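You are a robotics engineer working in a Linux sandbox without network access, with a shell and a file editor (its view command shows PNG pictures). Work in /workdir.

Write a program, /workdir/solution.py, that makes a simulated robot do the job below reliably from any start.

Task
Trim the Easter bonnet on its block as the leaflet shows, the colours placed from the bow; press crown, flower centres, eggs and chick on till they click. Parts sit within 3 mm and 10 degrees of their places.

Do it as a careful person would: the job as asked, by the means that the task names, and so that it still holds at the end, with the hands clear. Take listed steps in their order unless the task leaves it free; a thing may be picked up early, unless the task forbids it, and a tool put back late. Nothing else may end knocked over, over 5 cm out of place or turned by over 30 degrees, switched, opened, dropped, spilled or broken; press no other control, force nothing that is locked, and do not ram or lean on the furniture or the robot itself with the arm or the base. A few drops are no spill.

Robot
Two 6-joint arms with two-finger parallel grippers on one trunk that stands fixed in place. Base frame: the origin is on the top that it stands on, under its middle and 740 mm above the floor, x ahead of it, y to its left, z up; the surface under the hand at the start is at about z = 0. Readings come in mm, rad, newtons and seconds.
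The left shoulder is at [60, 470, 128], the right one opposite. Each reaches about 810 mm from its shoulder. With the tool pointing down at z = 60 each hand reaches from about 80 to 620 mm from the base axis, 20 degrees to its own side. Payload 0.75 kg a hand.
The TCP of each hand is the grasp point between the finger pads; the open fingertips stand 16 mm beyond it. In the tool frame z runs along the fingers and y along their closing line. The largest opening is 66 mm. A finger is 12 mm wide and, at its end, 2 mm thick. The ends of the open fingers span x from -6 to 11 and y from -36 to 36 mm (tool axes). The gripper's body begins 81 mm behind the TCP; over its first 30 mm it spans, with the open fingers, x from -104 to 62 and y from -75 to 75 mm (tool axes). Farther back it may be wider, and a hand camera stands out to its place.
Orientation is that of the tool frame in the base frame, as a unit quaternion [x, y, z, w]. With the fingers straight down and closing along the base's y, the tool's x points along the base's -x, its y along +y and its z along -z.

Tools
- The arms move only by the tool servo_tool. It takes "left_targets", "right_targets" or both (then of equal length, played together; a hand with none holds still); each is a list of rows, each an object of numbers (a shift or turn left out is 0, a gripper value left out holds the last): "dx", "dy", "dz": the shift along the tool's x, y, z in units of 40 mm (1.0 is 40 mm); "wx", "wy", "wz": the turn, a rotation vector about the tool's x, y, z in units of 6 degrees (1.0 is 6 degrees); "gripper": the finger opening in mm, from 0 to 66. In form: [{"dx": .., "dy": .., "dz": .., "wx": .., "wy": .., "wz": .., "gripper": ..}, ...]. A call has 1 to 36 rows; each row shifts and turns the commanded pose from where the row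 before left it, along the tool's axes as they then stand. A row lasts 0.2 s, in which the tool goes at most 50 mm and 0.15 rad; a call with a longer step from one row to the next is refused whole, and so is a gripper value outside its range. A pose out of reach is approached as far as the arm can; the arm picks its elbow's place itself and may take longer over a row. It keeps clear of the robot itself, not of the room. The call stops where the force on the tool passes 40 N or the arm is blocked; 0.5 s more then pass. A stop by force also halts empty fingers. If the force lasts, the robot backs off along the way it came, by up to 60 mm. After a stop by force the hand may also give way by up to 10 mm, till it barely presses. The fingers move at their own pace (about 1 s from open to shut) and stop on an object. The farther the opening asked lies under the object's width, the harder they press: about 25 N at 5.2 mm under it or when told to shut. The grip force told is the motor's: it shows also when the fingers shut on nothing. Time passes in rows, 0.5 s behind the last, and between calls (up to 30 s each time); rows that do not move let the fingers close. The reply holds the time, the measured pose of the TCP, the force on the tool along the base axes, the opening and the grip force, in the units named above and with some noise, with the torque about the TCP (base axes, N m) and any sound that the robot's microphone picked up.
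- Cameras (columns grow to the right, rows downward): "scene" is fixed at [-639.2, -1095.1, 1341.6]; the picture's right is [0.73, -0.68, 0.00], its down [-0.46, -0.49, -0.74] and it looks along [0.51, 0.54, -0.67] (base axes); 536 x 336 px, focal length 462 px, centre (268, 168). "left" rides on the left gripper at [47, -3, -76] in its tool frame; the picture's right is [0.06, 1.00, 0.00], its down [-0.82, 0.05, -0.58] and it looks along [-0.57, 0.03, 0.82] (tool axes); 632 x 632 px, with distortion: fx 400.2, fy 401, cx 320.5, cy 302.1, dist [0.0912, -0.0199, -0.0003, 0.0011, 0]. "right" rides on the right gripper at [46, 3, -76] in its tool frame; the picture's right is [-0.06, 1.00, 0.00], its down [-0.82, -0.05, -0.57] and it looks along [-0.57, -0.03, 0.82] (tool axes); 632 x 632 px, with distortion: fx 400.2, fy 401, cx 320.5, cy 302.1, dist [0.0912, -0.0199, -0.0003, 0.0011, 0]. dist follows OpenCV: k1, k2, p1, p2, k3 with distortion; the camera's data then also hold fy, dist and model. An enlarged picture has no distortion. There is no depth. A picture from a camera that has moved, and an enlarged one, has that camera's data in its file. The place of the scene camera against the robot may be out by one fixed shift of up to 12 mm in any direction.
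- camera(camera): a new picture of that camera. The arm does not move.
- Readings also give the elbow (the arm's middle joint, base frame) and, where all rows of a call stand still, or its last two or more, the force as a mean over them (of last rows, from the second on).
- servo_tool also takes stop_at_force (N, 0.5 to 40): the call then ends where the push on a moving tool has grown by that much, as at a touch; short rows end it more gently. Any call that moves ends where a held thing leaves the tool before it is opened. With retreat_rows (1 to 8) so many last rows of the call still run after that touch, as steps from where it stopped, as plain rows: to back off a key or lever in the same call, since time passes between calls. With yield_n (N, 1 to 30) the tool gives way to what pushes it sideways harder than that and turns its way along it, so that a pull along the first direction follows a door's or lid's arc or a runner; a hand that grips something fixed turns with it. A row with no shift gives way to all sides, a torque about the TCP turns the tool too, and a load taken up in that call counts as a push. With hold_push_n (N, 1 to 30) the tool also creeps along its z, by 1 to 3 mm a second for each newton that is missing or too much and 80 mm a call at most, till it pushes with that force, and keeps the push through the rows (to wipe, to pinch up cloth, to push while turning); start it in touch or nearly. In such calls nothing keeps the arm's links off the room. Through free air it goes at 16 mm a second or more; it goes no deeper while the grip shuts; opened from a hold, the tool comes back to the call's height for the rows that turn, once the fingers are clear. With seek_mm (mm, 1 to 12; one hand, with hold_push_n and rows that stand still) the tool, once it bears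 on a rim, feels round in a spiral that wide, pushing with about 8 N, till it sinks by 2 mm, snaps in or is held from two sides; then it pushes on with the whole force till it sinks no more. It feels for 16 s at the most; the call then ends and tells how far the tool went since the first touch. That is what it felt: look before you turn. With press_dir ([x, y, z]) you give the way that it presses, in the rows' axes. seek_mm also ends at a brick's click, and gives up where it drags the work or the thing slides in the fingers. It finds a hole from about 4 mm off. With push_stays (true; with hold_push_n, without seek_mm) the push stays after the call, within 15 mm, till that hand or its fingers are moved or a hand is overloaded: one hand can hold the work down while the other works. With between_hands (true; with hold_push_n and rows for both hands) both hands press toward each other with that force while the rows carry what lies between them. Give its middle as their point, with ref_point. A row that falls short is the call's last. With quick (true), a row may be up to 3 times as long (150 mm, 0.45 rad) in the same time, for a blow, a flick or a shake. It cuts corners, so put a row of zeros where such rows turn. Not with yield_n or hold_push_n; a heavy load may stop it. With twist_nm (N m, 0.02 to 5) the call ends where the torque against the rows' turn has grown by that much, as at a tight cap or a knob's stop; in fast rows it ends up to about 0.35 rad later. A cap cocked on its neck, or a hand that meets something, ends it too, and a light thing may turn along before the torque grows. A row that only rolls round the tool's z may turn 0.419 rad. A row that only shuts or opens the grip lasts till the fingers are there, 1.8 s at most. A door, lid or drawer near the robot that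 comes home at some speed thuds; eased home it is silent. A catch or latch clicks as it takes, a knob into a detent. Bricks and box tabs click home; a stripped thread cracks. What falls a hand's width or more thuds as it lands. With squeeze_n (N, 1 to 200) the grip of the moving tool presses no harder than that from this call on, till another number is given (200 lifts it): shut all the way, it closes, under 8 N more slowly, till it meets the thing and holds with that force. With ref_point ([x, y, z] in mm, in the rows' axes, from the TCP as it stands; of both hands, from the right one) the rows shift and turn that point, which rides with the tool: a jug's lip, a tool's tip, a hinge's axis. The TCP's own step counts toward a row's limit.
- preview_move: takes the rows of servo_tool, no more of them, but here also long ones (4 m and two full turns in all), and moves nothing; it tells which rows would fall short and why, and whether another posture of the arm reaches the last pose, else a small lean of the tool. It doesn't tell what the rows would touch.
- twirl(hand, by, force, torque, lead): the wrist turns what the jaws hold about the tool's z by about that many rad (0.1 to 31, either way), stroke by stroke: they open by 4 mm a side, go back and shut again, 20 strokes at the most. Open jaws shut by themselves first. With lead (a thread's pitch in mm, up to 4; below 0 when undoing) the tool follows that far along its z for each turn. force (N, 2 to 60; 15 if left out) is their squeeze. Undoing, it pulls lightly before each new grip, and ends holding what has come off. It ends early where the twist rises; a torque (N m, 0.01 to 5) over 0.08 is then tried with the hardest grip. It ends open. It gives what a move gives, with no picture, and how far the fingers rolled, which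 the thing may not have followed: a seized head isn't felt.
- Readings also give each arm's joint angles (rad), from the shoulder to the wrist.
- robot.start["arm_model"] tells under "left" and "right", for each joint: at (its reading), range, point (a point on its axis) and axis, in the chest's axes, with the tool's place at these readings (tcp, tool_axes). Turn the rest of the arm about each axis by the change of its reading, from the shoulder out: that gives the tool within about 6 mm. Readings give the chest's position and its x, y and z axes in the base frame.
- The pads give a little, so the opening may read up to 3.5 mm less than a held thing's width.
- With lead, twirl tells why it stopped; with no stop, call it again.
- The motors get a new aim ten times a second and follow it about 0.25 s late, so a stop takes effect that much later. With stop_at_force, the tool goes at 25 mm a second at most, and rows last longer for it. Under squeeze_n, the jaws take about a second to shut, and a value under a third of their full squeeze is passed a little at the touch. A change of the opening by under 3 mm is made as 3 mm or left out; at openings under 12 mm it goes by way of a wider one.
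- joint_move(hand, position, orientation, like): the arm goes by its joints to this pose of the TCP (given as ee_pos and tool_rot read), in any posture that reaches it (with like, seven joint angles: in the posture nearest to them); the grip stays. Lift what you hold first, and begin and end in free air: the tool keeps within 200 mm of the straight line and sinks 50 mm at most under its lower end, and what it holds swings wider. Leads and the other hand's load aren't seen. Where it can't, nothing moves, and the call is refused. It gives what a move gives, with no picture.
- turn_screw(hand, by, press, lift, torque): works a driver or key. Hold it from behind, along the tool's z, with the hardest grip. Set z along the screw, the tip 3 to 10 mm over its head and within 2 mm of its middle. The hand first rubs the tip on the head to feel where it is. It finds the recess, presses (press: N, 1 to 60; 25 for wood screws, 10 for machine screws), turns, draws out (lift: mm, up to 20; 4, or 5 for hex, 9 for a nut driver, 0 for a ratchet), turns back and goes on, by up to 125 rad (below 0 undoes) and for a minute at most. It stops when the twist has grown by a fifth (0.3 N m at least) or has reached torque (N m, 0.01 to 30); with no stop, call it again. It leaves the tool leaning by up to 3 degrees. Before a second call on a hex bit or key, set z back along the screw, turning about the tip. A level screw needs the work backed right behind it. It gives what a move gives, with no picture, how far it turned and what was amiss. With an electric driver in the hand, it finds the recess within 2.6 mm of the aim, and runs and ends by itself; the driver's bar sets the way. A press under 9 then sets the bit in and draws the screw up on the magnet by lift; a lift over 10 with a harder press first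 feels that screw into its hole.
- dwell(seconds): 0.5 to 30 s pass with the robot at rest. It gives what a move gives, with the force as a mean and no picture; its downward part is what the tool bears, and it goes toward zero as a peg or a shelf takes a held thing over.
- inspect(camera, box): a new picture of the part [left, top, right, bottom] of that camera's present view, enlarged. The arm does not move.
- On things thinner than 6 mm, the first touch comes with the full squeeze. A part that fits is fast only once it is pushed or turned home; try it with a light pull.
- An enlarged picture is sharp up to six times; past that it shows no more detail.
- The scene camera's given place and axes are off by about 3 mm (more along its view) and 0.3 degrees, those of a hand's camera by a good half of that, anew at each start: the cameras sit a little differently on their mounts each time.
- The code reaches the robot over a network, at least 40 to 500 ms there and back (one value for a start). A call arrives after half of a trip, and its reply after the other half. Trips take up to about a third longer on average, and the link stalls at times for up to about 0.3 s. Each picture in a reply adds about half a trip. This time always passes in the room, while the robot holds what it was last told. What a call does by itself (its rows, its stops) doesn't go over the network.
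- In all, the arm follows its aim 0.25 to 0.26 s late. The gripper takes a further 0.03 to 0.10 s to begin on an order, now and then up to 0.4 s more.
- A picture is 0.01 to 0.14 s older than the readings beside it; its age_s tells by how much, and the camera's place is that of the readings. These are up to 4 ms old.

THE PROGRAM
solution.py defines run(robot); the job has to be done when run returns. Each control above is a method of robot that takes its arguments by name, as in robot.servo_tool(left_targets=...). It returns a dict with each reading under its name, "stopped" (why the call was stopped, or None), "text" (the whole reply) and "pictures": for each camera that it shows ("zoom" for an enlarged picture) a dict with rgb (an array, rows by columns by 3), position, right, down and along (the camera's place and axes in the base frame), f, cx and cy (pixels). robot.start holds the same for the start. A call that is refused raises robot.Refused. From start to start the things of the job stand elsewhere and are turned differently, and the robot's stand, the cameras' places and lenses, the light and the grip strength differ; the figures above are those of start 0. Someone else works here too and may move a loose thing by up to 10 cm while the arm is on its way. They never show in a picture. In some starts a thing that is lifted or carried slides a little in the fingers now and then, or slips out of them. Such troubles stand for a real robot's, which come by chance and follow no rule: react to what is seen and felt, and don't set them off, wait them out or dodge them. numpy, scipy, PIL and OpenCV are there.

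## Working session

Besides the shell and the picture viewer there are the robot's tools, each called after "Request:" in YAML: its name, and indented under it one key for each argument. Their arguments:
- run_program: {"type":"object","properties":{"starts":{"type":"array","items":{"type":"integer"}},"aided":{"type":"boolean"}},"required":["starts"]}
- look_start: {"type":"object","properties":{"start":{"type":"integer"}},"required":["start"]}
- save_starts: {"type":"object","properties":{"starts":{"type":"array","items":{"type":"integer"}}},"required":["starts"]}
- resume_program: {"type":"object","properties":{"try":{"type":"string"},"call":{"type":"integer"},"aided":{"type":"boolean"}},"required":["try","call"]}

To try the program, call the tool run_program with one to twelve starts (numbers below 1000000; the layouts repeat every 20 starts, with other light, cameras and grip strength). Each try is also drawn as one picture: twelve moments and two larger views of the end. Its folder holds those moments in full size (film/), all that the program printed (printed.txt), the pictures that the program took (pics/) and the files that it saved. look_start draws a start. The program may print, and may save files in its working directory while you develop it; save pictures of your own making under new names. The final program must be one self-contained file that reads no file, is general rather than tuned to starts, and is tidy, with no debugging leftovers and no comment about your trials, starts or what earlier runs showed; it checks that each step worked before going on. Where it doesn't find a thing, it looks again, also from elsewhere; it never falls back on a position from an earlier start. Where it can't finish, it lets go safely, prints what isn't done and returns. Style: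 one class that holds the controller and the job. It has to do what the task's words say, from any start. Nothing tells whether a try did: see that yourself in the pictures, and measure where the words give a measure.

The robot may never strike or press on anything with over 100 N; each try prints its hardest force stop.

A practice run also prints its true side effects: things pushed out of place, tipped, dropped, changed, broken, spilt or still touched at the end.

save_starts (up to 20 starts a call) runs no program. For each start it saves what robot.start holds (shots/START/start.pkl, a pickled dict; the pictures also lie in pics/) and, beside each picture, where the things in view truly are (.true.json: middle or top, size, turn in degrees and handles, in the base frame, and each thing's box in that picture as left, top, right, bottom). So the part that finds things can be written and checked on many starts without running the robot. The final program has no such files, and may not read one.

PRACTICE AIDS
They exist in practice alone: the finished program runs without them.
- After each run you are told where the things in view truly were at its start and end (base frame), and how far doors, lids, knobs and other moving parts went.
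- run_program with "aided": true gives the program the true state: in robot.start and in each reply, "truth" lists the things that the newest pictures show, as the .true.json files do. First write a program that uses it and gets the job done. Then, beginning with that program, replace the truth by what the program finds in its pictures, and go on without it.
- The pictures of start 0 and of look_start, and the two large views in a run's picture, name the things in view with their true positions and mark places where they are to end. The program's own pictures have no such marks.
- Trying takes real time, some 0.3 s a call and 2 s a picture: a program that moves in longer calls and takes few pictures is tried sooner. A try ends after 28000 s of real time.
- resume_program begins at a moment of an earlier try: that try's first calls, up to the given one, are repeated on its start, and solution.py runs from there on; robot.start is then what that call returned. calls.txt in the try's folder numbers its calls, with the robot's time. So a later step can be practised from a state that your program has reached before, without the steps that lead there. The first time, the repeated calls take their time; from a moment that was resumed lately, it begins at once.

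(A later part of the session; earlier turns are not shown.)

```bash
cd /workdir && cat src/30_vision.py src/35_detect.py
```

```text
# ---------------------------------------------------------------- pictures

TABLE_RGB = np.array([106., 122., 133.])
# Stretches of log(red / green) and log(blue / green), counted from the table's, that each colour covers.
HUES = {"table": (-0.03, 0.02, 0.03, -0.03), "white": (0.14, -0.12, 0.2, -0.2), "blue": (-0.2, 0.15, -0.36, 0.23),
        "purple": (0.28, 0.36, 0.48, 0.72), "lilac": (0.25, 0.1, 0.36, 0.29), "pink": (0.42, 0., 0.68, 0.07),
        "red": (0.95, 0.15, 1.25, 0.35), "orange": (0.66, -0.58, 0.8, -0.92), "brown": (0.37, -0.24, 0.5, -0.42),
        "wood": (0.36, -0.42, 0.5, -0.62), "straw": (0.23, -0.43, 0.29, -0.7), "gold": (0.3, -0.92, 0.32, -1.3),
        "green": (-0.1, -0.34, -0.5, -0.59), "lime": (-0.28, -0.56, -0.47, -0.7)}
LABEL = {name: k for k, name in enumerate([*HUES, "dark"])}
AKIN = {"green": ["lime"], "lime": ["green"], "wood": ["brown"], "brown": ["wood"]}
FRINGE = {"straw": ["white"], "wood": ["straw"], "orange": ["brown", "red"]}    # what rims and shaded sides look like


def hue_table():
    grid = np.stack(np.meshgrid(*[np.arange(-160, 160) / 100] * 2, indexing="ij"), -1)
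    away = []
    for ends in HUES.values():
        start, span = np.array(ends[:2]), np.subtract(ends[2:], ends[:2])
        away.append(norm(grid - start - np.clip((grid - start) @ span / (span @ span), 0, 1)[..., None] * span))
    return np.argmin(away, 0).astype(np.uint8)


HUE_TABLE = hue_table()


def table_colour(pictures):
    """The table's colour in one camera's pictures: the most common bluish tint between the picture's top and the fingers."""
    pixels = np.vstack([cv2.blur(p["rgb"], (5, 5))[:200:4, ::4].reshape(-1, 3) for p in pictures]).astype(float)
    pixels = pixels[pixels.mean(1) > 0.6 * np.median(pixels.mean(1))]
    blue = np.log((pixels[:, 2] + 8) / (pixels[:, 0] + 8))
    return np.median(pixels[np.abs(blue - np.percentile(blue, 80)) < 0.08], 0)


def given_frame(picture):
    left, _, right = np.linalg.svd(np.array([picture["right"], picture["down"], picture["along"]], float).T)
    return pose(picture["position"], left @ right)


def make_view(picture, table):
    rgb = cv2.GaussianBlur(picture["rgb"].astype(np.float32), (0, 0), 0.7) * np.float32(TABLE_RGB / table)
    log = np.log(cv2.GaussianBlur(rgb, (0, 0), 0.7) + 8) - np.float32(np.log(TABLE_RGB + 8))
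    red, blue = log[..., 0] - log[..., 1], log[..., 2] - log[..., 1]
    label = HUE_TABLE[np.clip(red * 100 + 160.5, 0, 319).astype(int), np.clip(blue * 100 + 160.5, 0, 319).astype(int)]
    label[(label <= LABEL["white"]) & (log.mean(2) < -0.8)] = LABEL["dark"]
    return SimpleNamespace(rgb=rgb, label=label, frame=given_frame(picture), size=np.array(label.shape[::-1]),
                           focal=np.array([picture["f"], picture.get("fy", picture["f"])]),
                           centre=np.array([picture["cx"], picture["cy"]]) - 0.5,
                           dist=np.array(picture.get("dist", np.zeros(5)), float))


def project(view, points):
    local = (points - view.frame[:3, 3]) @ view.frame[:3, :3]
    x, y = np.moveaxis(local[..., :2] / np.maximum(local[..., 2:], 1.), -1, 0)
    k1, k2, p1, p2 = view.dist[:4]
    r2 = np.minimum(x * x + y * y, 2.)
    gain = 1 + k1 * r2 + k2 * r2 * r2
    return np.stack([x * gain + 2 * p1 * x * y + p2 * (r2 + 2 * x * x),
                     y * gain + 2 * p2 * x * y + p1 * (r2 + 2 * y * y)], -1) * view.focal + view.centre


def at_height(view, pixel, z):
    """Where the ray through a pixel meets the level z; None if it doesn't."""
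    matrix = np.array([[view.focal[0], 0, view.centre[0]], [0, view.focal[1], view.centre[1]], [0, 0, 1]])
    ray = view.frame[:3, :3] @ np.r_[cv2.undistortPoints(np.array([[pixel]], float), matrix, view.dist)[0, 0], 1]
    return view.frame[:3, 3] + ray * (z - view.frame[2, 3]) / ray[2] if ray[2] < -0.2 * norm(ray) else None


def labels_at(view, pixels):
    """Colour labels at the pixels; what lies off the picture counts as dark, like the fingers."""
    index = np.rint(pixels).astype(int)
    inside = ((index >= 0) & (index < view.size)).all(-1)
    index = np.where(inside[..., None], index, 0)
    return np.where(inside, view.label[index[..., 1], index[..., 0]], LABEL["dark"])


def is_colour(labels, colour, fringe=False):
    names = [colour, *AKIN.get(colour, []), *(FRINGE.get(colour, []) if fringe else [])]
    return np.isin(np.arange(len(LABEL)), [LABEL[name] for name in names])[labels]


def outline(view, solids, frame):
    """Points of the part, with their picture normals, along the outline that convex solids have together."""
    points, normals, pixels, polygons = [], [], [], []
    for solid in solids:
        flat = project(view, carry(frame, solid))
        hull = cv2.convexHull(flat.astype(np.float32), returnPoints=False)[:, 0]
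        after = np.roll(hull, -1)
        side = flat[after] - flat[hull]
        length = norm(side) + 1e-9
        ends = np.r_[0, np.cumsum(length)]
        count = int(np.clip(ends[-1] / 3, 8, 240))
        walked = (np.arange(count) + 0.5) * ends[-1] / count
        k = np.searchsorted(ends, walked) - 1
        share = ((walked - ends[k]) / length[k])[:, None]
        points.append(solid[hull[k]] * (1 - share) + solid[after[k]] * share)
        pixels.append(flat[hull[k]] + side[k] * share)
        normals.append(side[k, ::-1] * [1, -1] / length[k, None])
        polygons.append(np.rint(np.clip(flat[hull], -4000, 4000) * 16).astype(np.int32))
    points, normals, pixels = np.vstack(points), np.vstack(normals), np.vstack(pixels)
    covered = np.zeros(view.label.shape, np.uint8)
    for polygon in polygons:
        cv2.fillConvexPoly(covered, polygon, 1, shift=4)
    beyond = np.clip(np.rint(pixels + 2 * normals), 0, view.size - 1).astype(int)
    free = covered[beyond[:, 1], beyond[:, 0]] == 0
    return points[free], normals[free]


def facing(view, ring, frame):
    points, faces = ring
    sight = carry(inv(frame), view.frame[None, :3, 3]) - points
    return np.sum(sight * faces, 1) > 0.3 * norm(sight)


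def find_edges(view, points, normals, reach, colour):
    """Look along each normal for an edge: one that leaves the colour (or a "darker" thing), else the sharpest.

    Returns the pixels found, where one was found, and where the picture was clear enough to tell."""
    start = project(view, points)
    step = max(0.5, reach / 12)
    offsets = np.arange(-np.ceil(reach / step) - 6, np.ceil(reach / step) + 7) * step
    line = start[:, None] + normals[:, None] * offsets[:, None]
    profile = cv2.remap(view.rgb, *np.moveaxis(np.float32(line), -1, 0), cv2.INTER_LINEAR, borderMode=cv2.BORDER_REPLICATE)
    slope = norm(profile[:, 2:] - profile[:, :-2]) / (2 * step)
    before, peak, after = slope[:, 4:-6], slope[:, 5:-5], slope[:, 6:-4]
    score = np.minimum(peak, 12 + peak / 4) * ((peak >= before) & (peak > after) & (peak > 2.5))
    score = score / (1 + (offsets[6:-6] / reach) ** 2)
    labels = labels_at(view, line)
    dark = labels == LABEL["dark"]
    hidden = dark[:, 11:-1] & dark[:, 12:] | dark[:, :-12] & dark[:, 1:-11]
    if colour == "darker":
        score = score * ((profile[:, 7:-5] - profile[:, 5:-7]).sum(-1) > 0)
    elif colour:
        own = is_colour(labels, colour, True).astype(float)
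        inner = (own[:, :-12] + own[:, 2:-10] + own[:, 4:-8]) / 3
        outer = (own[:, 8:-4] + own[:, 10:-2] + own[:, 12:]) / 3
        score = score * np.minimum(1, 1.5 * inner) * (1 - 0.85 * outer)
    rows, best = np.arange(len(start)), score.argmax(1)
    before, peak, after = before[rows, best], peak[rows, best], after[rows, best]
    offset = offsets[6:-6][best] + step * np.clip((before - after) / np.minimum(2 * (before - 2 * peak + after), -1e-6), -1, 1)
    found = (score[rows, best] > 0.6) & ~hidden[rows, best]
    return start + normals * offset[:, None], found, found | ~hidden[:, hidden.shape[1] // 2]


def match_edges(view, form, colour, frame, reach):
    """Rows of [point of the part, picture normal, pixel found, is of the outline], and the outline's clear length."""
    rows, clear = [np.zeros((0, 8))], 0
    for tint, solids in form.solids.items():
        points, normals = outline(view, solids, frame)
        if len(points) and (tint is None or reach <= 8):
            pixels, found, seen = find_edges(view, carry(frame, points), normals, reach, tint or colour)
            rows.append(np.c_[points, normals, pixels, np.full(len(points), tint is None)][found])
            clear += seen.sum() * (tint is None)
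    scale = view.focal[0] / norm(frame[:3, 3] - view.frame[:3, 3])
    for ring in form.creases if reach <= 4 else ():
        flat = project(view, carry(frame, ring[0]))
        along = np.roll(flat, -1, 0) - np.roll(flat, 1, 0)
        keep = facing(view, ring, frame)
        keep &= np.arange(len(keep)) % max(1, int(5 / np.mean(norm(along)) + 0.5)) == 0
        if keep.any() and scale > 1.5:
            normals = along[keep, ::-1] * [1, -1] / (norm(along[keep])[:, None] + 1e-9)
            pixels, found, _ = find_edges(view, carry(frame, ring[0][keep]), normals, min(reach, 0.8 * scale), None)
            rows.append(np.c_[ring[0][keep], normals, pixels, np.zeros(keep.sum())][found])
    return np.vstack(rows), clear


def misfit(view, rows, frame):
    """How far the matched edges lie off the part's, and how that changes with a nudge of the part."""
    points = carry(frame, rows[:, :3])
    across = np.sum(project(view, points + np.vstack([np.zeros(3), np.eye(3) / 100])[:, None]) * rows[:, 3:5], -1)
    pull = (across[1:] - across[0]).T * 100
    return np.sum(rows[:, 5:7] * rows[:, 3:5], 1) - across[0], np.c_[pull, np.cross(points - frame[:3, 3], pull)]


def fit(views, form, colour, frame, slack, reaches=(8, 4, 2.5, 2)):
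    """Lay the part's edges on those of the pictures, letting its pose give by about slack (three shifts, three turns).

    Returns its pose, the information on that, the share of the clear outline that fits, and how many points do."""
    prior, firmness = frame, np.diag(1 / np.square(slack))
    for reach in reaches:
        matches = [match_edges(view, form, colour, frame, reach) for view in views]
        for width in (reach / 2, reach / 4, reach / 5):
            information, pull, good = np.zeros((6, 6)), firmness @ gap(prior, frame), 0
            for view, (rows, _) in zip(views, matches):
                error, slope = misfit(view, rows, frame)
                weight = min(1, 50 / (len(rows) + 1)) / (width ** 2 + error ** 2) * width ** 2 / (width ** 2 + error ** 2)
                information += slope.T @ (slope * weight[:, None])
                pull += slope.T @ (error * weight)
                good += np.sum((np.abs(error) < 1.) * rows[:, 7])
            frame = nudged(frame, np.linalg.solve(information + firmness, pull))
    return SimpleNamespace(frame=frame, information=information, points=good,
                           share=good / (sum(clear for _, clear in matches) + 3))


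def search(view, form, colour, stances, around):
    """Slide the part's silhouette over the picture, by up to around mm from each of these poses (all at one spot).

    Returns (agreement from -1 to 1, pose) for each of them, the best first."""
    middle = carry(stances[0], np.array([[0, 0, form.height / 2]]))[0]
    sight = middle - view.frame[:3, 3]
    grain = max(form.radius, form.height / 2) / 20
    axes = np.linalg.qr(np.c_[sight, view.frame[:3, :2]])[0]
    axes = (axes * np.sign(axes[:, 0] @ sight))[:, [1, 2, 0]]
    half, margin = 30, int(around / grain) + 1
    lens = SimpleNamespace(frame=pose(view.frame[:3, 3], axes), focal=norm(sight) / grain, centre=half, dist=np.zeros(5))
    steps = np.arange(-half - margin, half + margin + 1) * grain
    labels = labels_at(view, project(view, middle + steps[:, None] * axes[:, 0] + steps[:, None, None] * axes[:, 1]))
    clear = np.float32(labels != LABEL["dark"])
    own = np.float32(is_colour(labels, colour))
    exact = np.float32(labels == LABEL[colour])
    results = []
    for stance in stances:
        body = np.zeros((2 * half + 1,) * 2, np.uint8)
        for solid in form.solids[None]:
            hull = cv2.convexHull(np.float32(project(lens, carry(stance, solid))))
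            cv2.fillConvexPoly(body, np.int32(hull * 16), 1, shift=4)
        body = cv2.erode(body, np.ones((2, 2)), anchor=(0, 0)) & cv2.erode(body, np.ones((2, 2)), anchor=(1, 1))
        rim = np.float32(cv2.dilate(body, np.ones((7, 7))) - body)
        body = np.float32(body)
        overlap = lambda image, mask: cv2.matchTemplate(image, mask / mask.sum(), cv2.TM_CCORR)
        score = overlap(own * 0.8 + exact * 0.2 + (1 - clear) * 0.55, body) - 0.5 * overlap(own + (1 - clear) * 0.3, rim)
        for tint, ring in form.marks:
            mark = np.zeros_like(body)
            dots = np.rint(project(lens, carry(stance, ring[0][facing(view, ring, stance)]))).astype(int)
            mark[dots[:, 1], dots[:, 0]] = 1
            if len(dots):
                score += 0.3 * overlap(clear - own, mark)
        row, column = np.unravel_index(score.argmax(), score.shape)
        ray = sight + ((column - margin) * axes[:, 0] + (row - margin) * axes[:, 1]) * grain
        results.append((float(score.max()), shifted(stance, ray * sight[2] / ray[2] - sight)))
    return sorted(results, key=lambda result: -result[0])


# ---------------------------------------------------------------- finding things

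COUNT = {("block", "wood"): 1, ("brim", "straw"): 1, ("crown", "straw"): 1, ("band", "lilac"): 1, ("nest", "brown"): 1,
         ("leaf", "green"): 3, ("large", "pink"): 1, ("large", "lilac"): 1, ("large", "purple"): 1,
         ("small", "purple"): 1, ("small", "white"): 1, ("small", "pink"): 1, ("centre", "gold"): 3,
         ("chick", "gold"): 1, ("egg", "blue"): 1, ("egg", "orange"): 1, ("egg", "lime"): 1}
ROLLING = ("egg", "centre", "chick")


def middle(kind, frame):
    return frame[..., :3, 3] + frame[..., :3, 2] * SHAPES[kind].height / 2


def standing(place, yaw):
    return pose(place, spin(2, yaw))


def lying(kind, place, yaw):
    """The part on its side with its middle over the place and its top toward the heading yaw; the chick lies face down."""
    form, rot = SHAPES[kind], spin(2, yaw) @ spin(1, np.pi / 2)
    return pose(place + UP * form.radius - rot[..., 2] * form.height / 2, rot)


def stances(kind, place):
    """The ways in which the part may rest at that place."""
    period = SHAPES[kind].period if kind != "brim" else 0
    upright = [standing(place, yaw) for yaw in (np.arange(6) * period / 6 if period else [0.])]
    return upright + [lying(kind, place, yaw) for yaw in np.arange(16 * (kind in ROLLING)) * np.pi / 8]


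def silhouette(view, form, frame):
    mask = np.zeros(view.label.shape, np.uint8)
    for solid in form.solids[None]:
        hull = cv2.convexHull(np.float32(np.clip(project(view, carry(frame, solid)), -4000, 4000)))
        cv2.fillConvexPoly(mask, np.int32(hull * 16), 1, shift=4)
    return mask


def bow_heading(view, frame):
    """Heading of the red bow on a brim that lies at that pose; None if the picture doesn't show it."""
    angle = np.arange(360) * DEG
    arcs = np.stack([circle(radius, 5, 360) for radius in range(80, 92, 2)])
    red = np.mean(labels_at(view, project(view, carry(frame, arcs))) == LABEL["red"], 0)
    if red.sum() < 3:
        return None
    return heading(frame[:3, 0]) + np.angle(red @ np.exp(1j * angle))


def judge(view, sort, found):
    """Add how much of the fitted part shows, has its colour, and has bare table around it; and one figure for all that."""
    form = SHAPES[sort[0]]
    labels = view.label[silhouette(view, form, found.frame) > 0]
    clear = labels != LABEL["dark"]
    points, normals = outline(view, form.solids[None], found.frame)
    around = labels_at(view, project(view, carry(found.frame, points)) + 4 * normals)
    found.sort, found.view, found.area = sort, view, clear.sum()
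    found.shown = np.mean(labels_at(view, project(view, carry(found.frame, points)) - 3 * normals) != LABEL["dark"])
    found.filled = is_colour(labels, sort[1], True).sum() / (clear.sum() + 1)
    found.bare = np.sum(around == LABEL["table"]) / (np.sum(around != LABEL["dark"]) + 1)
    found.quality = found.share * found.filled
    return found


def examine(view, sort, place, around, doubt=0.):
    """The best fit of this sort of part within about around mm of the place. Doubt (0 to 1) is that in the camera's pose."""
    kind, colour = sort
    form = SHAPES[kind]
    ranked = search(view, form, colour, stances(kind, place), around)
    best = None
    for score, frame in ranked[:3 if kind in ROLLING else 1]:
        if score < max(0.45, ranked[0][0] - 0.12):
            break
        loose = kind in ROLLING and tilt(frame) > 1
        slack = np.r_[20, 20, 0.7 + 5 * loose + 30 * doubt, [0.01 + 0.15 * loose + 0.08 * doubt] * 2, 0.3]
        size = form.radius * view.focal[0] / norm(frame[:3, 3] - view.frame[:3, 3])
        coarse = [size * 0.3 * doubt + 8, size * 0.15 * doubt + 8] if doubt > 0.5 else []
        found = fit([view], form, colour, frame, slack, [*coarse, max(4, size / 8), 4, 2.5, 2])
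        if kind == "brim" and (bow := bow_heading(view, found.frame)) is not None:
            frame = found.frame @ standing(np.zeros(3), bow - heading(found.frame[:3, 0]))
            found = fit([view], form, colour, frame, slack, (5, 3, 2, 2))
            found.bow = True
        judge(view, sort, found)
        found.quality += 0.5 * (score - ranked[0][0])
        if best is None or found.quality > best.quality:
            best = found
    return best


def spot(view, sorts, doubt=0., level=0., near=None):
    """All parts of these sorts that the picture shows resting at about that level (within a (centre, radius), if given)."""
    results = []
    for colour in dict.fromkeys(sort[1] for sort in sorts):
        mask = np.uint8(view.label == LABEL[colour] if colour == "lime" else is_colour(view.label, colour))
        for _ in range(3):
            mask = cv2.morphologyEx(cv2.morphologyEx(mask, cv2.MORPH_CLOSE, np.ones((3, 3))), cv2.MORPH_OPEN, np.ones((3, 3)))
            count, blobs, stats, centres = cv2.connectedComponentsWithStats(mask)
            for k in range(1, count):
                fits = []
                for sort in (sort for sort in sorts if sort[1] == colour and stats[k, 4] > 30):
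                    form = SHAPES[sort[0]]
                    place = at_height(view, centres[k], level + min(form.radius, form.height / 2))
                    if place is None or near and norm(place[:2] - near[0][:2]) > near[1]:
                        continue
                    distance = norm(place - view.frame[:3, 3])
                    fill = stats[k, 4] * (distance / view.focal[0]) ** 2 / (np.pi * form.radius ** 2)
                    slant = (view.frame[2, 3] - level) / distance
                    if distance < 700 and slant > 0.4 and 0.15 < fill < 5:
                        fits.append(examine(view, sort, np.r_[place[:2], level], form.radius * 1.2, doubt))
                best = max(filter(None, fits), key=lambda found: found.quality, default=None)
                if best and best.quality > 0.35 and best.shown > 0.3:
                    results.append(best)
                    mask[cv2.dilate(silhouette(view, SHAPES[best.sort[0]], best.frame), np.ones((5, 5))) > 0] = 0
                else:
                    mask[blobs == k] = 0
    return results


# ---------------------------------------------------------------- calibration
# An arm's errors: six joint offsets, the sag of three joints, and nudges of its stand and of its camera.

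ERROR_SPREAD = np.r_[0.02, 0.02, 0.02, 0.05, 0.04, 0.06, 0.002, 0.002, 0.01, [3.] * 3, [0.006] * 3, [2.] * 3, [0.004] * 3]


def gravity(hand, q):
    """Roughly the torque of the arm's weight on each joint, in N m."""
    tool, axes, points = links(hand, q)
    masses = [(7.8, 3, points[..., 1, :] * 0.35 + points[..., 2, :] * 0.65),
              (7.4, 3, points[..., 2, :] * 0.45 + points[..., 3, :] * 0.55),
              (8.8, 5, points[..., 3, :] + 80 * tool[..., :3, 2])]
    torque = np.zeros(q.shape)
    for (weight, _, centre), last in zip(masses, (2, 3, 5)):
        moment = np.cross(centre[..., None, :] - points, [0, 0, -weight / 1000])
        torque[..., :last] += np.sum(moment * axes, -1)[..., :last]
    return torque


def joint_error(hand, q, errors):
    return errors[:6] + gravity(hand, q) * [0, errors[6], errors[7], errors[8], errors[8], 0]


def stand(hand, errors):
    return nudged(pose(SHOULDER[hand]), errors[9:15]) @ pose(-SHOULDER[hand])


def true_tool(hand, q, errors):
    return stand(hand, errors) @ links(hand, q + joint_error(hand, q, errors))[0]


def true_joints(hand, tool, errors):
    """The joint readings at which the TCP truly has that pose."""
    q = joints(hand, inv(stand(hand, errors)) @ tool)
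    return q - joint_error(hand, q, errors)


def calibrate(sightings, mounts, errors):
    """Both arms' errors, from fits of things that stand on the table and that several pictures show."""
    marks, index = [], []
    for found in sightings:
        near = [k for k, mark in enumerate(marks) if mark.sort == found.sort
                and (COUNT[mark.sort] == 1 or norm(mark.frame[:2, 3] - found.frame[:2, 3]) < 35)]
        index.append(near[0] if near else len(marks))
        marks += [] if near else [found]
    index = np.array(index)
    local = np.array([inv(found.view.frame) @ found.frame for found in sightings])
    q = np.array([found.view.q for found in sightings])
    left = np.array([found.view.hand == "left" for found in sightings])
    period = np.array([np.pi / 3 * (SHAPES[found.sort[0]].period == np.pi / 3) for found in sightings])
    roots = []
    for found, turns in zip(sightings, period):
        floor = np.diag(np.square([0.25, 0.25, 0.25, 0.002, 0.002, 0.005 if turns else 10.]))
        axes = np.kron(np.eye(2), found.view.frame[:3, :3])
        firm = axes.T @ found.information @ inv(np.eye(6) + floor @ found.information) @ axes
        values, vectors = np.linalg.eigh((firm + firm.T) / 2)
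        roots.append(np.sqrt(np.maximum(values, 0))[:, None] * vectors.T)
    roots, size = np.array(roots), len(ERROR_SPREAD)

    def residuals(x):
        cameras = np.zeros_like(local)
        for hand, mine, own in zip(HANDS, (left, ~left), x[:2 * size].reshape(2, -1) * ERROR_SPREAD):
            cameras[mine] = true_tool(hand, q[mine], own) @ nudged(mounts[hand], own[15:])
        frames, mark = cameras @ local, x[2 * size:].reshape(-1, 3)[index]
        off = np.c_[frames[:, :2, 3] - mark[:, :2], frames[:, 2, 3], -frames[:, 1, 2], frames[:, 0, 2],
                    wrap(heading(frames[:, :3, 0]) - mark[:, 2] / 50, np.pi / 3) * (period > 0)]
        return (roots @ (off.reshape(-1, 2, 3) @ cameras[:, :3, :3]).reshape(-1, 6, 1))[..., 0]

    x = np.r_[np.concatenate([errors[hand] / ERROR_SPREAD for hand in HANDS]),
              np.ravel([[*mark.frame[:2, 3], 50 * heading(mark.frame[:3, 0])] for mark in marks])]
    prior = np.r_[np.ones(2 * size), np.zeros(3 * len(marks))]
    for width in (100, 30, 10, 5, 3, 3, 3, 3):
        now = residuals(x)
        weight = 1 / np.sqrt(1 + np.sum(now ** 2, 1, keepdims=True) / width ** 2)
        slope = np.array([((residuals(x + step) - now) * weight).ravel() for step in np.eye(len(x)) * 1e-4]) * 1e4
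        x = x - np.linalg.solve(slope @ slope.T + np.diag(prior + 1e-4), slope @ (now * weight).ravel() + prior * x)
    return dict(zip(HANDS, x[:2 * size].reshape(2, -1) * ERROR_SPREAD)), norm(residuals(x))
```

```bash
cd /workdir && cat dev.py exp/x.py exp/e7.py tmp/g2.py; cat tmp/geo.json
```

```text
import pickle,glob,sys,time
for _f in sorted(glob.glob('/workdir/src/[1-4]*.py')): exec(compile(open(_f).read(),_f,'exec'))
np.set_printoptions(precision=2,suppress=True,linewidth=200)
SG={'left':np.array([-1,1,1,-1,1,-1.]),'right':np.ones(6)}
def loadrun(run):
    L=pickle.load(open(f'/workdir/runs/{run}/log.pkl','rb'));P={}
    for g in L:
        if g[0]=='pic':
            p=dict(g[3]);p['rgb']=cv2.imread(f'/workdir/runs/{run}/x_{g[1]}.png')[:,:,::-1].copy();p['cam']=g[2];p['read']=g[4];p['truth']=g[5];P[g[1]]=p
    return L[0][1],P
def draw(view,fits,scale=1,box=None):
    im=cv2.resize(np.clip(view.rgb[:,:,::-1],0,255).astype(np.uint8),None,fx=scale,fy=scale,interpolation=cv2.INTER_CUBIC)
    for form,frame,*txt in fits:
        P=[outline(view,s,frame)[0] for s in form.solids.values()]+[r[0][facing(view,r,frame)] for r in form.creases]
        for u in project(view,carry(frame,np.vstack(P))): cv2.circle(im,tuple(int(v) for v in np.clip((u+.5)*scale,-999,9999)),0 if scale<2 else 1,(0,0,255),-1)
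        if txt: cv2.putText(im,txt[0],tuple(int(v) for v in np.clip(project(view,frame[:3,3])*scale+8,-999,9999)),0,.4,(255,255,255))
    return im
PAL=np.array([(110,140,160),(240,240,240),(0,90,255),(90,0,160),(200,150,255),(255,120,170),(255,0,0),(255,128,0),(110,50,20),(200,150,90),(230,230,130),(255,210,0),(0,110,30),(90,255,60),(0,0,0)],np.uint8)[:,::-1]
def sheet(ims,cols,name='/workdir/tmp/m.png'):
    H=max(i.shape[0] for i in ims);W=max(i.shape[1] for i in ims);M=np.zeros((-(-len(ims)//cols)*H,cols*W,3),np.uint8)
    for k,i in enumerate(ims): M[k//cols*H:k//cols*H+i.shape[0],k%cols*W:k%cols*W+i.shape[1]]=i
    cv2.imwrite(name,M)
def mounts_of(st,P):
    out={}
    for h in HANDS:
        M=[inv(links(h,np.array(p['read'][h+'_joint angles'])[[0,1,3,4,5,6]]*SG[h])[0])@given_frame(p) for p in P.values() if p['cam']==h]
        if M: out[h]=pose(np.median([m[:3,3] for m in M],0),Rotation.from_matrix([m[:3,:3] for m in M]).mean().as_matrix())
        else: out[h]=pose()
    return out
def views_of(run,pick=lambda n:True):
    st,P=loadrun(run);mounts=mounts_of(st,P);V={}
    tabs={h:table_colour([p for p in P.values() if p['cam']==h and 'dist' in p]) for h in HANDS if any(p['cam']==h for p in P.values())}
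    for n,p in P.items():
        if not pick(n): continue
        v=make_view(p,tabs[p['cam']]);v.hand=p['cam'];v.name=n;v.truth=p['truth'];v.read=p['read'];v.given=v.frame
        v.q=joints(v.hand,v.frame@inv(mounts[v.hand]));V[n]=v
    return st,V,mounts
def place(V,mounts,err):
    for v in V.values(): v.frame=true_tool(v.hand,v.q,err[v.hand])@nudged(mounts[v.hand],err[v.hand][15:])
def auto_cal(V,mounts,log=False):
    err={h:np.zeros(21) for h in HANDS}
    for doubt,sorts in((1.,[s for s in COUNT if s[0] in('block','brim','large','leaf')]),(.2,[s for s in COUNT if s[0] not in ROLLING])):
        t=time.time();S=[f for v in V.values() if v.dist.any() for f in spot(v,sorts,doubt)];n=len(S)
        S=[f for f in S if f.quality>.6 and f.bare>.4 and f.shown>.45];t1=time.time()
        err,r=calibrate(S,mounts,err)
        for f in S: f.local=inv(f.view.frame)@f.frame
        place(V,mounts,err)
        for f,x in zip(S,r): f.frame=f.view.frame@f.local;f.res=x
        if log: print(n,len(S),[sum(f.view.hand==h for f in S) for h in HANDS],'res',np.percentile(r,[50,75,90,100]),f'{t1-t:.1f}s {time.time()-t1:.1f}s')
    return err,S

import os,json
if os.path.exists('/workdir/tmp/geo.json') and 'GEO' in globals(): GEO=json.load(open('/workdir/tmp/geo.json'));SHAPES=build_shapes(GEO)
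import pickle
np.set_printoptions(precision=2,suppress=True,linewidth=200)
class X:
    def __init__(s,robot):
        s.r=robot;s.last=robot.start;s.aim={h:s.q(h) for h in HANDS};s.log=[('start',{k:v for k,v in robot.start.items() if k!='pictures'})]
        s.bias=np.array([0,-9,0,0,0,0])/1e3;s.band=np.array([6,12,8,5,5,8])/1e3
    def q(s,h): return np.array(s.last[h+'_joint angles'])[[0,1,3,4,5,6]]*([-1,1,1,-1,1,-1] if h=='left' else 1)
    def play(s,h,aims,tag='',**kw):
        for i in range(0,len(aims),36):
            A=np.array(aims[i:i+36]);T=links(h,np.vstack([s.aim[h],A]))[0];D=inv(T[:-1])@T[1:]
            V=np.c_[D[:,:3,3]/40,Rotation.from_matrix(D[:,:3,:3]).as_rotvec()/(6*DEG)]
            q0=s.q(h)
            s.last=s.r.servo_tool(**{h+'_targets':[dict(zip(['dx','dy','dz','wx','wy','wz'],map(float,v))) for v in V]},**kw)
            s.aim[h]=A[-1]
            if s.last['stopped']: print('STOP',tag,s.last['stopped']);s.aim[h]=s.q(h)
        s.log.append(('go',h,tag,np.array(aims),q0,s.q(h),s.last['time_s'],s.last['stopped'],s.last[h+'_force']))
    def go(s,h,q,hold=1,relax=True,step=40,tag=''):
        q=np.array(q,float);q0=s.q(h);T=links(h,np.linspace(q0,q,11))[0];D=inv(T[:-1])@T[1:]
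        n=int(np.ceil(10*max(norm(D[:,:3,3]).max()/step,Rotation.from_matrix(D[:,:3,:3]).magnitude().max()/.11,.01)))
        lead=s.band*np.clip((q-q0)/.0005,-1,1)
        s.play(h,[q0+(q-q0)*min(1,(i+1)/n)+s.bias+lead for i in range(n+hold)]+[q+s.bias]*relax,tag)
        s.log[-1]+=(q,)
    def pic(s,name,cam,box=None):
        r=s.r.camera(camera=cam) if box is None else s.r.inspect(camera=cam,box=[int(v) for v in box])
        p=list(r['pictures'].values())[0];cv2.imwrite(f'x_{name}.png',p['rgb'][:,:,::-1])
        s.log.append(('pic',name,cam,{k:v for k,v in p.items() if k!='rgb'},{k:v for k,v in s.last.items() if k not in('pictures','truth')},r.get('truth')))
    def dwell(s,h,t,tag):
        q0=s.q(h);s.last=s.r.dwell(seconds=t);s.log.append(('dwell',h,tag,s.aim[h],q0,s.q(h),s.last['time_s']))
def cfg(h,az,r,z,lean,roll,side=0):
    az*=DEG;T=pose([*(SHOULDER[h][:2]+r*np.array([np.cos(az),np.sin(az)])),z],spin(2,az)@spin(0,side*DEG)@downward(0,lean*DEG)@spin(2,roll*DEG))
    q=joints(h,T);assert (q>JOINT_LOW).all() and (q<JOINT_HIGH).all(),(q,az,r,z,lean);return q
import pickle
np.set_printoptions(precision=2,suppress=True,linewidth=200)
class X:
    def __init__(s,robot):
        s.r=robot;s.last=robot.start;s.aim={h:s.q(h) for h in HANDS};s.log=[('start',{k:v for k,v in robot.start.items() if k!='pictures'})]
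        s.bias=np.array([0,-9,0,0,0,0])/1e3;s.band=np.array([6,12,8,5,5,8])/1e3
    def q(s,h): return joints(h,pose(s.last[h+'_ee_pos'],Rotation.from_quat(s.last[h+'_tool_rot']).as_matrix()))
    def play(s,h,aims,tag='',**kw):
        for i in range(0,len(aims),36):
            A=np.array(aims[i:i+36]);T=links(h,np.vstack([s.aim[h],A]))[0];D=inv(T[:-1])@T[1:]
            V=np.c_[D[:,:3,3]/40,Rotation.from_matrix(D[:,:3,:3]).as_rotvec()/(6*DEG)]
            q0=s.q(h)
            s.last=s.r.servo_tool(**{h+'_targets':[dict(zip(['dx','dy','dz','wx','wy','wz'],map(float,v))) for v in V]},**kw)
            s.aim[h]=A[-1]
            if s.last['stopped']: print('STOP',tag,s.last['stopped']);s.aim[h]=s.q(h)
        s.log.append(('go',h,tag,np.array(aims),q0,s.q(h),s.last['time_s'],s.last['stopped'],s.last[h+'_force']))
    def go(s,h,q,hold=1,relax=True,step=40,tag=''):
        q=np.array(q,float);q0=s.q(h);T=links(h,np.linspace(q0,q,11))[0];D=inv(T[:-1])@T[1:]
        n=int(np.ceil(10*max(norm(D[:,:3,3]).max()/step,Rotation.from_matrix(D[:,:3,:3]).magnitude().max()/.11,.01)))
        lead=s.band*np.clip((q-q0)/.0005,-1,1)
        s.play(h,[q0+(q-q0)*min(1,(i+1)/n)+s.bias+lead for i in range(n+hold)]+[q+s.bias]*relax,tag)
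        s.log[-1]+=(q,)
    def pic(s,name,cam,box=None):
        r=s.r.camera(camera=cam) if box is None else s.r.inspect(camera=cam,box=[int(v) for v in box])
        p=list(r['pictures'].values())[0];cv2.imwrite(f'x_{name}.png',p['rgb'][:,:,::-1])
        s.log.append(('pic',name,cam,{k:v for k,v in p.items() if k!='rgb'},{k:v for k,v in s.last.items() if k not in('pictures','truth')},r.get('truth')))
    def dwell(s,h,t,tag):
        q0=s.q(h);s.last=s.r.dwell(seconds=t);s.log.append(('dwell',h,tag,s.aim[h],q0,s.q(h),s.last['time_s']))
def cfg(h,az,r,z,lean,roll,side=0):
    az*=DEG;T=pose([*(SHOULDER[h][:2]+r*np.array([np.cos(az),np.sin(az)])),z],spin(2,az)@spin(0,side*DEG)@downward(0,lean*DEG)@spin(2,roll*DEG))
    q=joints(h,T);assert (q>JOINT_LOW).all() and (q<JOINT_HIGH).all(),(q,az,r,z,lean);return q
def run(robot):
    x=X(robot);rng=np.random.default_rng(0)
    x.go('right',cfg('right',0,300,300,0,0));x.go('left',cfg('left',-10,300,300,0,0))
    for h,sg in(('left',-1),('right',1)):
        V=[(10,300,310,-8,0,0),(35,290,310,-8,0,0),(60,300,300,-10,30,10),(85,330,290,-5,-30,-10),(85,460,230,0,60,0),(65,480,220,0,-70,20),(50,420,260,-5,-110,0),(45,380,250,-10,70,-25),(20,350,280,-5,120,0),(10,330,300,0,90,0),(10,400,260,-5,60,0),(40,460,260,25,0,0)]
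        for k,(a,r,z,lean,roll,side) in enumerate(V):
            x.go(h,cfg(h,sg*a,r,z,lean,sg*roll,sg*side),hold=k%3,relax=False,tag='big');x.pic(f'{h[0]}{k:02d}',h)
        x.go(h,cfg(h,sg*10,300,300,0,0),tag='big')
    h='left'
    for r in(330,500):
        q=cfg(h,-55,r,140,0,20);x.go(h,q,tag='big');T=links(h,q)[0]
        x.dwell(h,2,'d');x.dwell(h,5,'d')
        for hold,relax in((0,0),(1,0),(0,1),(1,1),(2,1)):
            for d in([0,0,15],[0,0,0],[2,-1,0],[1,0,1],[0,0,0]):
                x.go(h,joints(h,shifted(T,d)),hold=hold,relax=relax,step=10,tag=f's{hold}{relax}')
        x.dwell(h,3,'d')
    pickle.dump(x.log,open('log.pkl','wb'))
exec(open('/workdir/dev.py').read())
import copy
from multiprocessing import Pool
cv2.setNumThreads(1)
KEYS=[]
for k,g in GEO.items():
    for n,v in g.items():
        if n in('radius','height') and k in('leaf','large','small'): continue
        KEYS+= [(k,n,i) for i in range(len(v))] if isinstance(v,list) else [(k,n,None)]
def step(k): return {'slope':.05,'curl':.01}.get(k[1],1.)
def bump(geo,k,d):
    if k[2] is None: geo[k[0]][k[1]]+=d
    else: geo[k[0]][k[1]][k[2]]+=d
def with_derivs(geo):
    S=build_shapes(geo);D={k:[] for k in S}
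    for j,k in enumerate(KEYS):
        g=copy.deepcopy(geo);bump(g,k,step(k)*1e-3);D[k[0]].append((j,build_shapes(g)[k[0]]))
    for kind,f in S.items():
        f.cols=[j for j,_ in D[kind]]
        f.ext={t:[np.hstack([s]+[(d.solids[t][i]-s)*1e3 for _,d in D[kind]]) for i,s in enumerate(ss)] for t,ss in f.solids.items()}
        f.cext=[np.hstack([c[0]]+[(d.creases[i][0]-c[0])*1e3 for _,d in D[kind]]) for i,c in enumerate(f.creases)]
    return S
_carry=carry
def carry(f,p): return _carry(f,p[...,:3])
def rows_of(v,f,colour,frame,reach,bow):
    out=[];scale=v.focal[0]/norm(frame[:3,3]-v.frame[:3,3]);reach=max(reach,reach*scale/4)
    for t,ss in f.ext.items():
        if t and not bow and len(ss)>1: continue
        P,N=outline(v,ss,frame)
        if len(P): U,ok,_=find_edges(v,carry(frame,P),N,reach,t or colour);out.append((P[ok],N[ok],U[ok]))
    for c,P in zip(f.creases,f.cext):
        flat=project(v,carry(frame,P));al=np.roll(flat,-1,0)-np.roll(flat,1,0);k=facing(v,c,frame)&(np.arange(48)%max(1,int(5/norm(al).mean()+.5))==0)
        if k.any() and scale>2:
            N=al[k,::-1]*[1,-1]/norm(al[k])[:,None];U,ok,_=find_edges(v,carry(frame,P[k]),N,min(reach,1.*scale),None);out.append((P[k][ok],N[ok],U[ok]))
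    P,N,U=[np.vstack(x) for x in zip(*out)];e,J=misfit(v,np.c_[P[:,:3],N,U],frame)
    return e,J,np.einsum('nc,nkc->nk',J[:,:3]@frame[:3,:3],P[:,3:].reshape(len(P),-1,3)),reach
def prepare(run):
    st,V,mounts=views_of(run);err,F=pickle.load(open(f'tmp/cal_{run}.pkl','rb'));place(V,mounts,err);M=[]
    for sort,n,frame,q,bow in F:
        m=[m for m in M if m['sort']==sort and norm(middle(sort[0],m['frame'])-middle(sort[0],frame))<20]
        if not m: m=[dict(sort=sort,frame=frame,q=0,views=[],bow=False)];M+=m
        m=m[0];m['views'].append(n);q+=bow+.3*len([1 for _ in[0] if norm(V[n].frame[:3,3]-frame[:3,3])<280])
        if q>m['q']: m.update(frame=frame,q=q,bow=bow)
    T=[t for v in V.values() for t in v.truth or []];out=[]
    for m in M:
        kind=m['sort'][0]
        if len(m['views'])<(3 if kind in ROLLING else 2): continue
        t=min(T,key=lambda t:norm(np.array(t['centre'][:2])-middle(kind,m['frame'])[:2]));m['truth']=np.array(t['centre'][:2])
        if norm(m['truth']-middle(kind,m['frame'])[:2])>15: continue
        if kind not in ROLLING: m['frame']=standing(np.r_[m['frame'][:2,3],0],heading(m['frame'][:3,0]))
        for n in list(m['views']):
            if n.endswith('_w') and n[:-2] in V:
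                z=V[n[:-2]];u=project(z,middle(kind,m['frame']))
                if (u>60).all() and (u<570).all(): m['views'].append(n[:-2])
        out.append(m)
    used={n for m in out for n in m['views']};V={n:v for n,v in V.items() if n in used}
    for v in V.values(): v.jit=np.zeros(6);v.rgb=v.rgb.astype(np.uint8)
    return dict(run=run,V=V,mounts=mounts,err=err,M=out)
def cam(R,v,x): return true_tool(v.hand,v.q+x[21:],x[:21])@nudged(R['mounts'][v.hand],x[15:21])
def normal(R,S,reach):
    V,M=R['V'],R['M'];names=list(V);G=len(KEYS);n=G+42+6*len(V)+6*len(M);H=np.zeros((n,n));b=np.zeros(n);stat=[]
    for i,nm in enumerate(names):
        v=V[nm];x=np.r_[R['err'][v.hand],v.jit];v.frame=cam(R,v,x);v.D=np.array([gap(cam(R,v,x+e),v.frame) for e in np.eye(27)*1e-5]).T*1e5
        v.idx=np.r_[G+21*HANDS.index(v.hand)+np.arange(21),G+42+6*i+np.arange(6)]
        H[v.idx[21:],v.idx[21:]]+=1/.0005**2;b[v.idx[21:]]-=v.jit/.0005**2
    i=G+np.arange(42);w=1/np.tile(ERROR_SPREAD,2)**2;H[i,i]+=w;b[i]-=w*np.concatenate([R['err'][h] for h in HANDS])
    for k,m in enumerate(M):
        kind=m['sort'][0];f=S[kind];mi=G+42+6*len(V)+6*k+np.arange(6);fr=m['frame']
        if kind in ROLLING: H[mi,mi]+=1/np.r_[3,3,3,.1,.1,.1]**2
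        else: w=1/np.r_[.35,.35,.03,.0005,.0005,.2]**2;H[mi,mi]+=w;b[mi]+=w*np.r_[m['truth']-fr[:2,3],-fr[2,3],fr[1,2],-fr[0,2],0]*(norm(m['truth']-fr[:2,3])<12)
        for nm in m['views']:
            v=V[nm];keep=v.rgb;v.rgb=keep.astype(np.float32)
            try: e,J,Jg,r=rows_of(v,f,m['sort'][1],fr,reach,m['bow'])
            except ValueError: continue
            finally: v.rgb=keep
            if len(e)<10: continue
            D=v.D.copy();D[:3]+=np.cross(D[3:].T,fr[:3,3]-v.frame[:3,3]).T
            A=np.c_[Jg,-J@D,J];idx=np.r_[f.cols,v.idx,mi];wd=r/4;w=min(1,100/len(e))/(1+(e/wd)**2)**2/.3**2
            H[np.ix_(idx,idx)]+=A.T@(A*w[:,None]);b[idx]+=A.T@(e*w);stat.append((kind,np.median(abs(e))/(r/reach)))
    return H,b,stat
def update(R,x):
    V,M=R['V'],R['M']
    for i,h in enumerate(HANDS): R['err'][h]=R['err'][h]+x[21*i:21*i+21]
    for i,v in enumerate(V.values()): v.jit=v.jit+x[42+6*i:48+6*i]
    for k,m in enumerate(M): m['frame']=nudged(m['frame'],x[42+6*len(V)+6*k:][:6])
if __name__=='__main__':
    RUNS=[prepare(r) for r in sys.argv[2:]];geo=GEO;G=len(KEYS);tot=np.zeros(G)
    for it,reach in enumerate(eval(sys.argv[1])):
        S=with_derivs(geo);N=[normal(R,S,reach) for R in RUNS];Hg=np.eye(G)*4;bg=-tot*1.;sol=[]
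        for H,b,_ in N:
            X=np.linalg.solve(H[G:,G:],np.c_[H[G:,:G],b[G:]]);Hg+=H[:G,:G]-H[:G,G:]@X[:,:G];bg+=b[:G]-H[:G,G:]@X[:,G];sol.append(X)
        d=np.linalg.solve(Hg,bg)*(it>0);tot+=d
        for R,X in zip(RUNS,sol): update(R,X[:,G]-X[:,:G]@d)
        for k,x in zip(KEYS,d): bump(geo,k,x*step(k))
        st=[s for n in N for s in n[2]];print(reach,' '.join(f'{k}:{np.median([e for kk,e in st if kk==k] or [0]):.2f}' for k in geo),flush=True)
    for k,g in geo.items():
        for n in g: g[n]=np.round(g[n],4 if n in('slope','curl') else 2).tolist()
        print(k,g)
    json.dump(geo,open('tmp/geo.json','w'))
    for R in RUNS:
        for h in HANDS: e=R['err'][h];print(R['run'][-3:],h[0],e[:6]/DEG,e[6:9]*1e3,e[9:12],e[12:15]/DEG,e[15:18],e[18:]/DEG)
        pickle.dump((R['err'],R['M']),open(f'tmp/best_{R["run"]}.pkl','wb'))
    R=RUNS[0];S=build_shapes(geo)
    sheet([cv2.resize(draw(v,[(S[m['sort'][0]],m['frame']) for m in R['M'] if n in m['views']],2),None,fx=.25,fy=.25,interpolation=cv2.INTER_AREA) for n,v in R['V'].items() if not v.dist.any()],6)
{"leaf": {"foot": 22.01, "floor": 7.29, "hole": 2.4, "root": 19.38, "slope": 0.7787, "length": 15.03, "sheet": -0.11, "curl": 0.0005, "widths": [11.35, 11.03, 10.27, 8.94, 7.35, 5.6, 3.79, 2.06, 0.49], "radius": 30.0, "height": 12.0}, "large": {"foot": 13.93, "floor": -0.65, "hole": 2.4, "root": 11.99, "slope": 0.8732, "length": 21.21, "sheet": 0.03, "curl": 0.0062, "widths": [10.83, 8.36, 10.52, 10.25, 9.62, 8.37, 6.62, 4.51, 1.65], "radius": 25.5, "height": 17.0}, "small": {"foot": 9.29, "floor": 3.87, "hole": 2.69, "root": 9.2, "slope": 1.1378, "length": 17.65, "sheet": 0.76, "curl": 0.0203, "widths": [5.42, 5.41, 6.46, 6.68, 6.16, 5.42, 4.36, 2.94, 1.24], "radius": 16.5, "height": 17.0}, "egg": {"r":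 [6.51, 10.04, 12.23, 12.73, 12.15, 10.4, 8.14, 5.48, -0.09], "top": 34.1, "s0": 13.52, "s1": 15.99, "sr": 12.59}, "centre": {"r": [5.8, 7.3, 8.0, 8.0, 7.6, 6.3], "top": 26.0}, "chick": {"r": [7.64, 11.37, 13.07, 14.03, 11.73, 6.88], "head": [2.11, 0.88, 31.21], "hr": 9.21, "wing": [-0.03, 11.8, 14.52], "wr": [6.63, 2.09, 3.94]}, "crown": {"r0": 27.42, "r1": 27.5, "z1": 25.37, "r2": 25.37, "top": 33.29, "pin": 51.54, "pr": 1.93}, "band": {"outer": 31.12, "inner": 28.19, "height": 13.14}, "nest": {"r": [17.92, 21.71, 22.38, 19.14], "z": [0.99, 6.39, 8.76, 13.27], "inner": 16.74, "floor": 1.6, "hole": 2.65}, "block": {"top": 39.62, "post": 20.0, "chamfer": 3.05}, "brim": {"sheet": 2.88, "orbit": 66.02, "stem": 25.84, "peg": 20.18, "pr": 1.98, "inner": 21.0, "outer": 23.5, "collar": 17.4, "bow": [83.53, 5.17, 10.43, 6.58]}}
```

```bash
cd /workdir && ls runs runs/009_start10 runs/005_start1 runs/006_start1 | head -150; ls pics shots/0 start0/pics
```

```text
runs:
002_start1
003_start1
004_start1
005_start1
006_start1
007_start1
007_start13
008_start1
008_start13
008_start15
008_start5
009_start10
009_start16
010_start0
010_start1
010_start2
010_start3
010_start4
010_start5
010_start6
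010_start7
010_start8
010_start9
011_start7
011_start8
012_start7

runs/005_start1:
calls.txt
film
film.png
log.pkl
pics
printed.txt
solution.py
x_leaf0.png
x_leaf0_w.png
x_leaf1.png
x_leaf1_w.png
x_lf.png
x_pinkL0.png
x_pinkL0_w.png
x_pinkL1.png
x_pinkL1_w.png
x_purS0.png
x_purS0_w.png
x_purS1.png
x_purS1_w.png

runs/006_start1:
calls.txt
film
film.png
pics
printed.txt
solution.py
x_band0.png
x_band0_w.png
x_band1_w.png
x_cen0.png
x_cen0_w.png
x_cen1.png
x_cen1_w.png
x_chick0.png
x_chick0_w.png
x_chick1.png
x_chick1_w.png
x_chick2.png
x_chick2_w.png
x_eggc0.png
x_eggc0_w.png
x_eggc1.png
x_eggc1_w.png
x_eggc2.png
x_eggc2_w.png
x_lf_a.png
x_lf_b.png
x_lf_bw.png
x_nest0.png
x_nest0_w.png
x_nest1.png
x_nest1_w.png

runs/009_start10:
calls.txt
film
film.png
log.pkl
pics
printed.txt
solution.py
x_L0.png
x_L0_w.png
x_L1.png
x_L1_w.png
x_L2.png
x_L2_w.png
x_S0.png
x_S0_w.png
x_S1.png
x_S1_w.png
x_S2.png
x_S2_w.png
x_block0.png
x_block0_w.png
x_block1.png
x_block1_w.png
x_block2.png
x_block2_w.png
x_centre0.png
x_centre0_w.png
x_centre1.png
x_centre1_w.png
x_centre2.png
x_centre2_w.png
x_chick0.png
x_chick0_w.png
x_chick1.png
x_chick1_w.png
x_chick2.png
x_chick2_w.png
x_crown0.png
x_crown0_w.png
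x_crown1.png
x_crown1_w.png
x_crown2.png
x_crown2_w.png
x_egg0.png
x_egg0_w.png
x_egg1.png
x_egg1_w.png
x_egg2.png
x_egg2_w.png
x_fing00.png
x_fing08.png
x_fing20.png
x_fing35.png
x_fing50.png
x_fing66.png
x_grip_a.png
x_grip_b.png
x_grip_c.png
x_hatband0.png
x_hatband0_w.png
x_hatband1.png
x_hatband1_w.png
x_hatband2.png
x_hatband2_w.png
x_lf.png
pics:

shots/0:
pics
start.pkl

start0/pics:
000_left.json
000_left.png
000_right.json
000_right.png
000_scene.json
000_scene.png
```

View /workdir/start0/pics/000_scene.png

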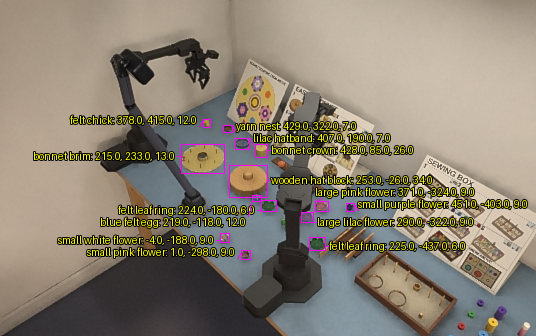

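```bash
cd /workdir && cat mont.py; R=runs/009_start10; python mont.py 4 0.5 $R/x_L0.png $R/x_L1.png $R/x_L2.png $R/x_S0.png $R/x_S1.png $R/x_S2.png $R/x_centre0.png $R/x_centre1.png $R/x_centre2.png $R/x_egg0.png $R/x_egg1.png $R/x_egg2.png $R/x_chick0.png $R/x_chick1.png $R/x_chick2.png $R/x_crown1.png; ls $R | tail -20
```

```text
import sys,cv2,numpy as np,glob
# usage: mont.py cols scale files...
cols=int(sys.argv[1]); sc=float(sys.argv[2]); fs=sys.argv[3:]
ims=[]
for f in fs:
    im=cv2.imread(f); im=cv2.resize(im,None,fx=sc,fy=sc,interpolation=cv2.INTER_CUBIC if sc>1 else cv2.INTER_AREA)
    cv2.putText(im,f.split('/')[-1][:-4],(4,16),0,0.5,(0,0,255),1,cv2.LINE_AA); ims.append(im)
H=max(i.shape[0] for i in ims);W=max(i.shape[1] for i in ims)
rows=(len(ims)+cols-1)//cols
M=np.zeros((rows*H,cols*W,3),np.uint8)
for k,i in enumerate(ims): M[k//cols*H:k//cols*H+i.shape[0],k%cols*W:k%cols*W+i.shape[1]]=i
cv2.imwrite('/workdir/tmp/m.png',M)
x_lf.png
x_nest0.png
x_nest0_w.png
x_nest1.png
x_nest1_w.png
x_nest2.png
x_nest2_w.png
x_ring0.png
x_ring0_w.png
x_ring1.png
x_ring1_w.png
x_ring2.png
x_ring2_w.png
x_v00.png
x_v01.png
x_v02.png
x_v03.png
x_v04.png
x_v05.png
x_v06.png
```

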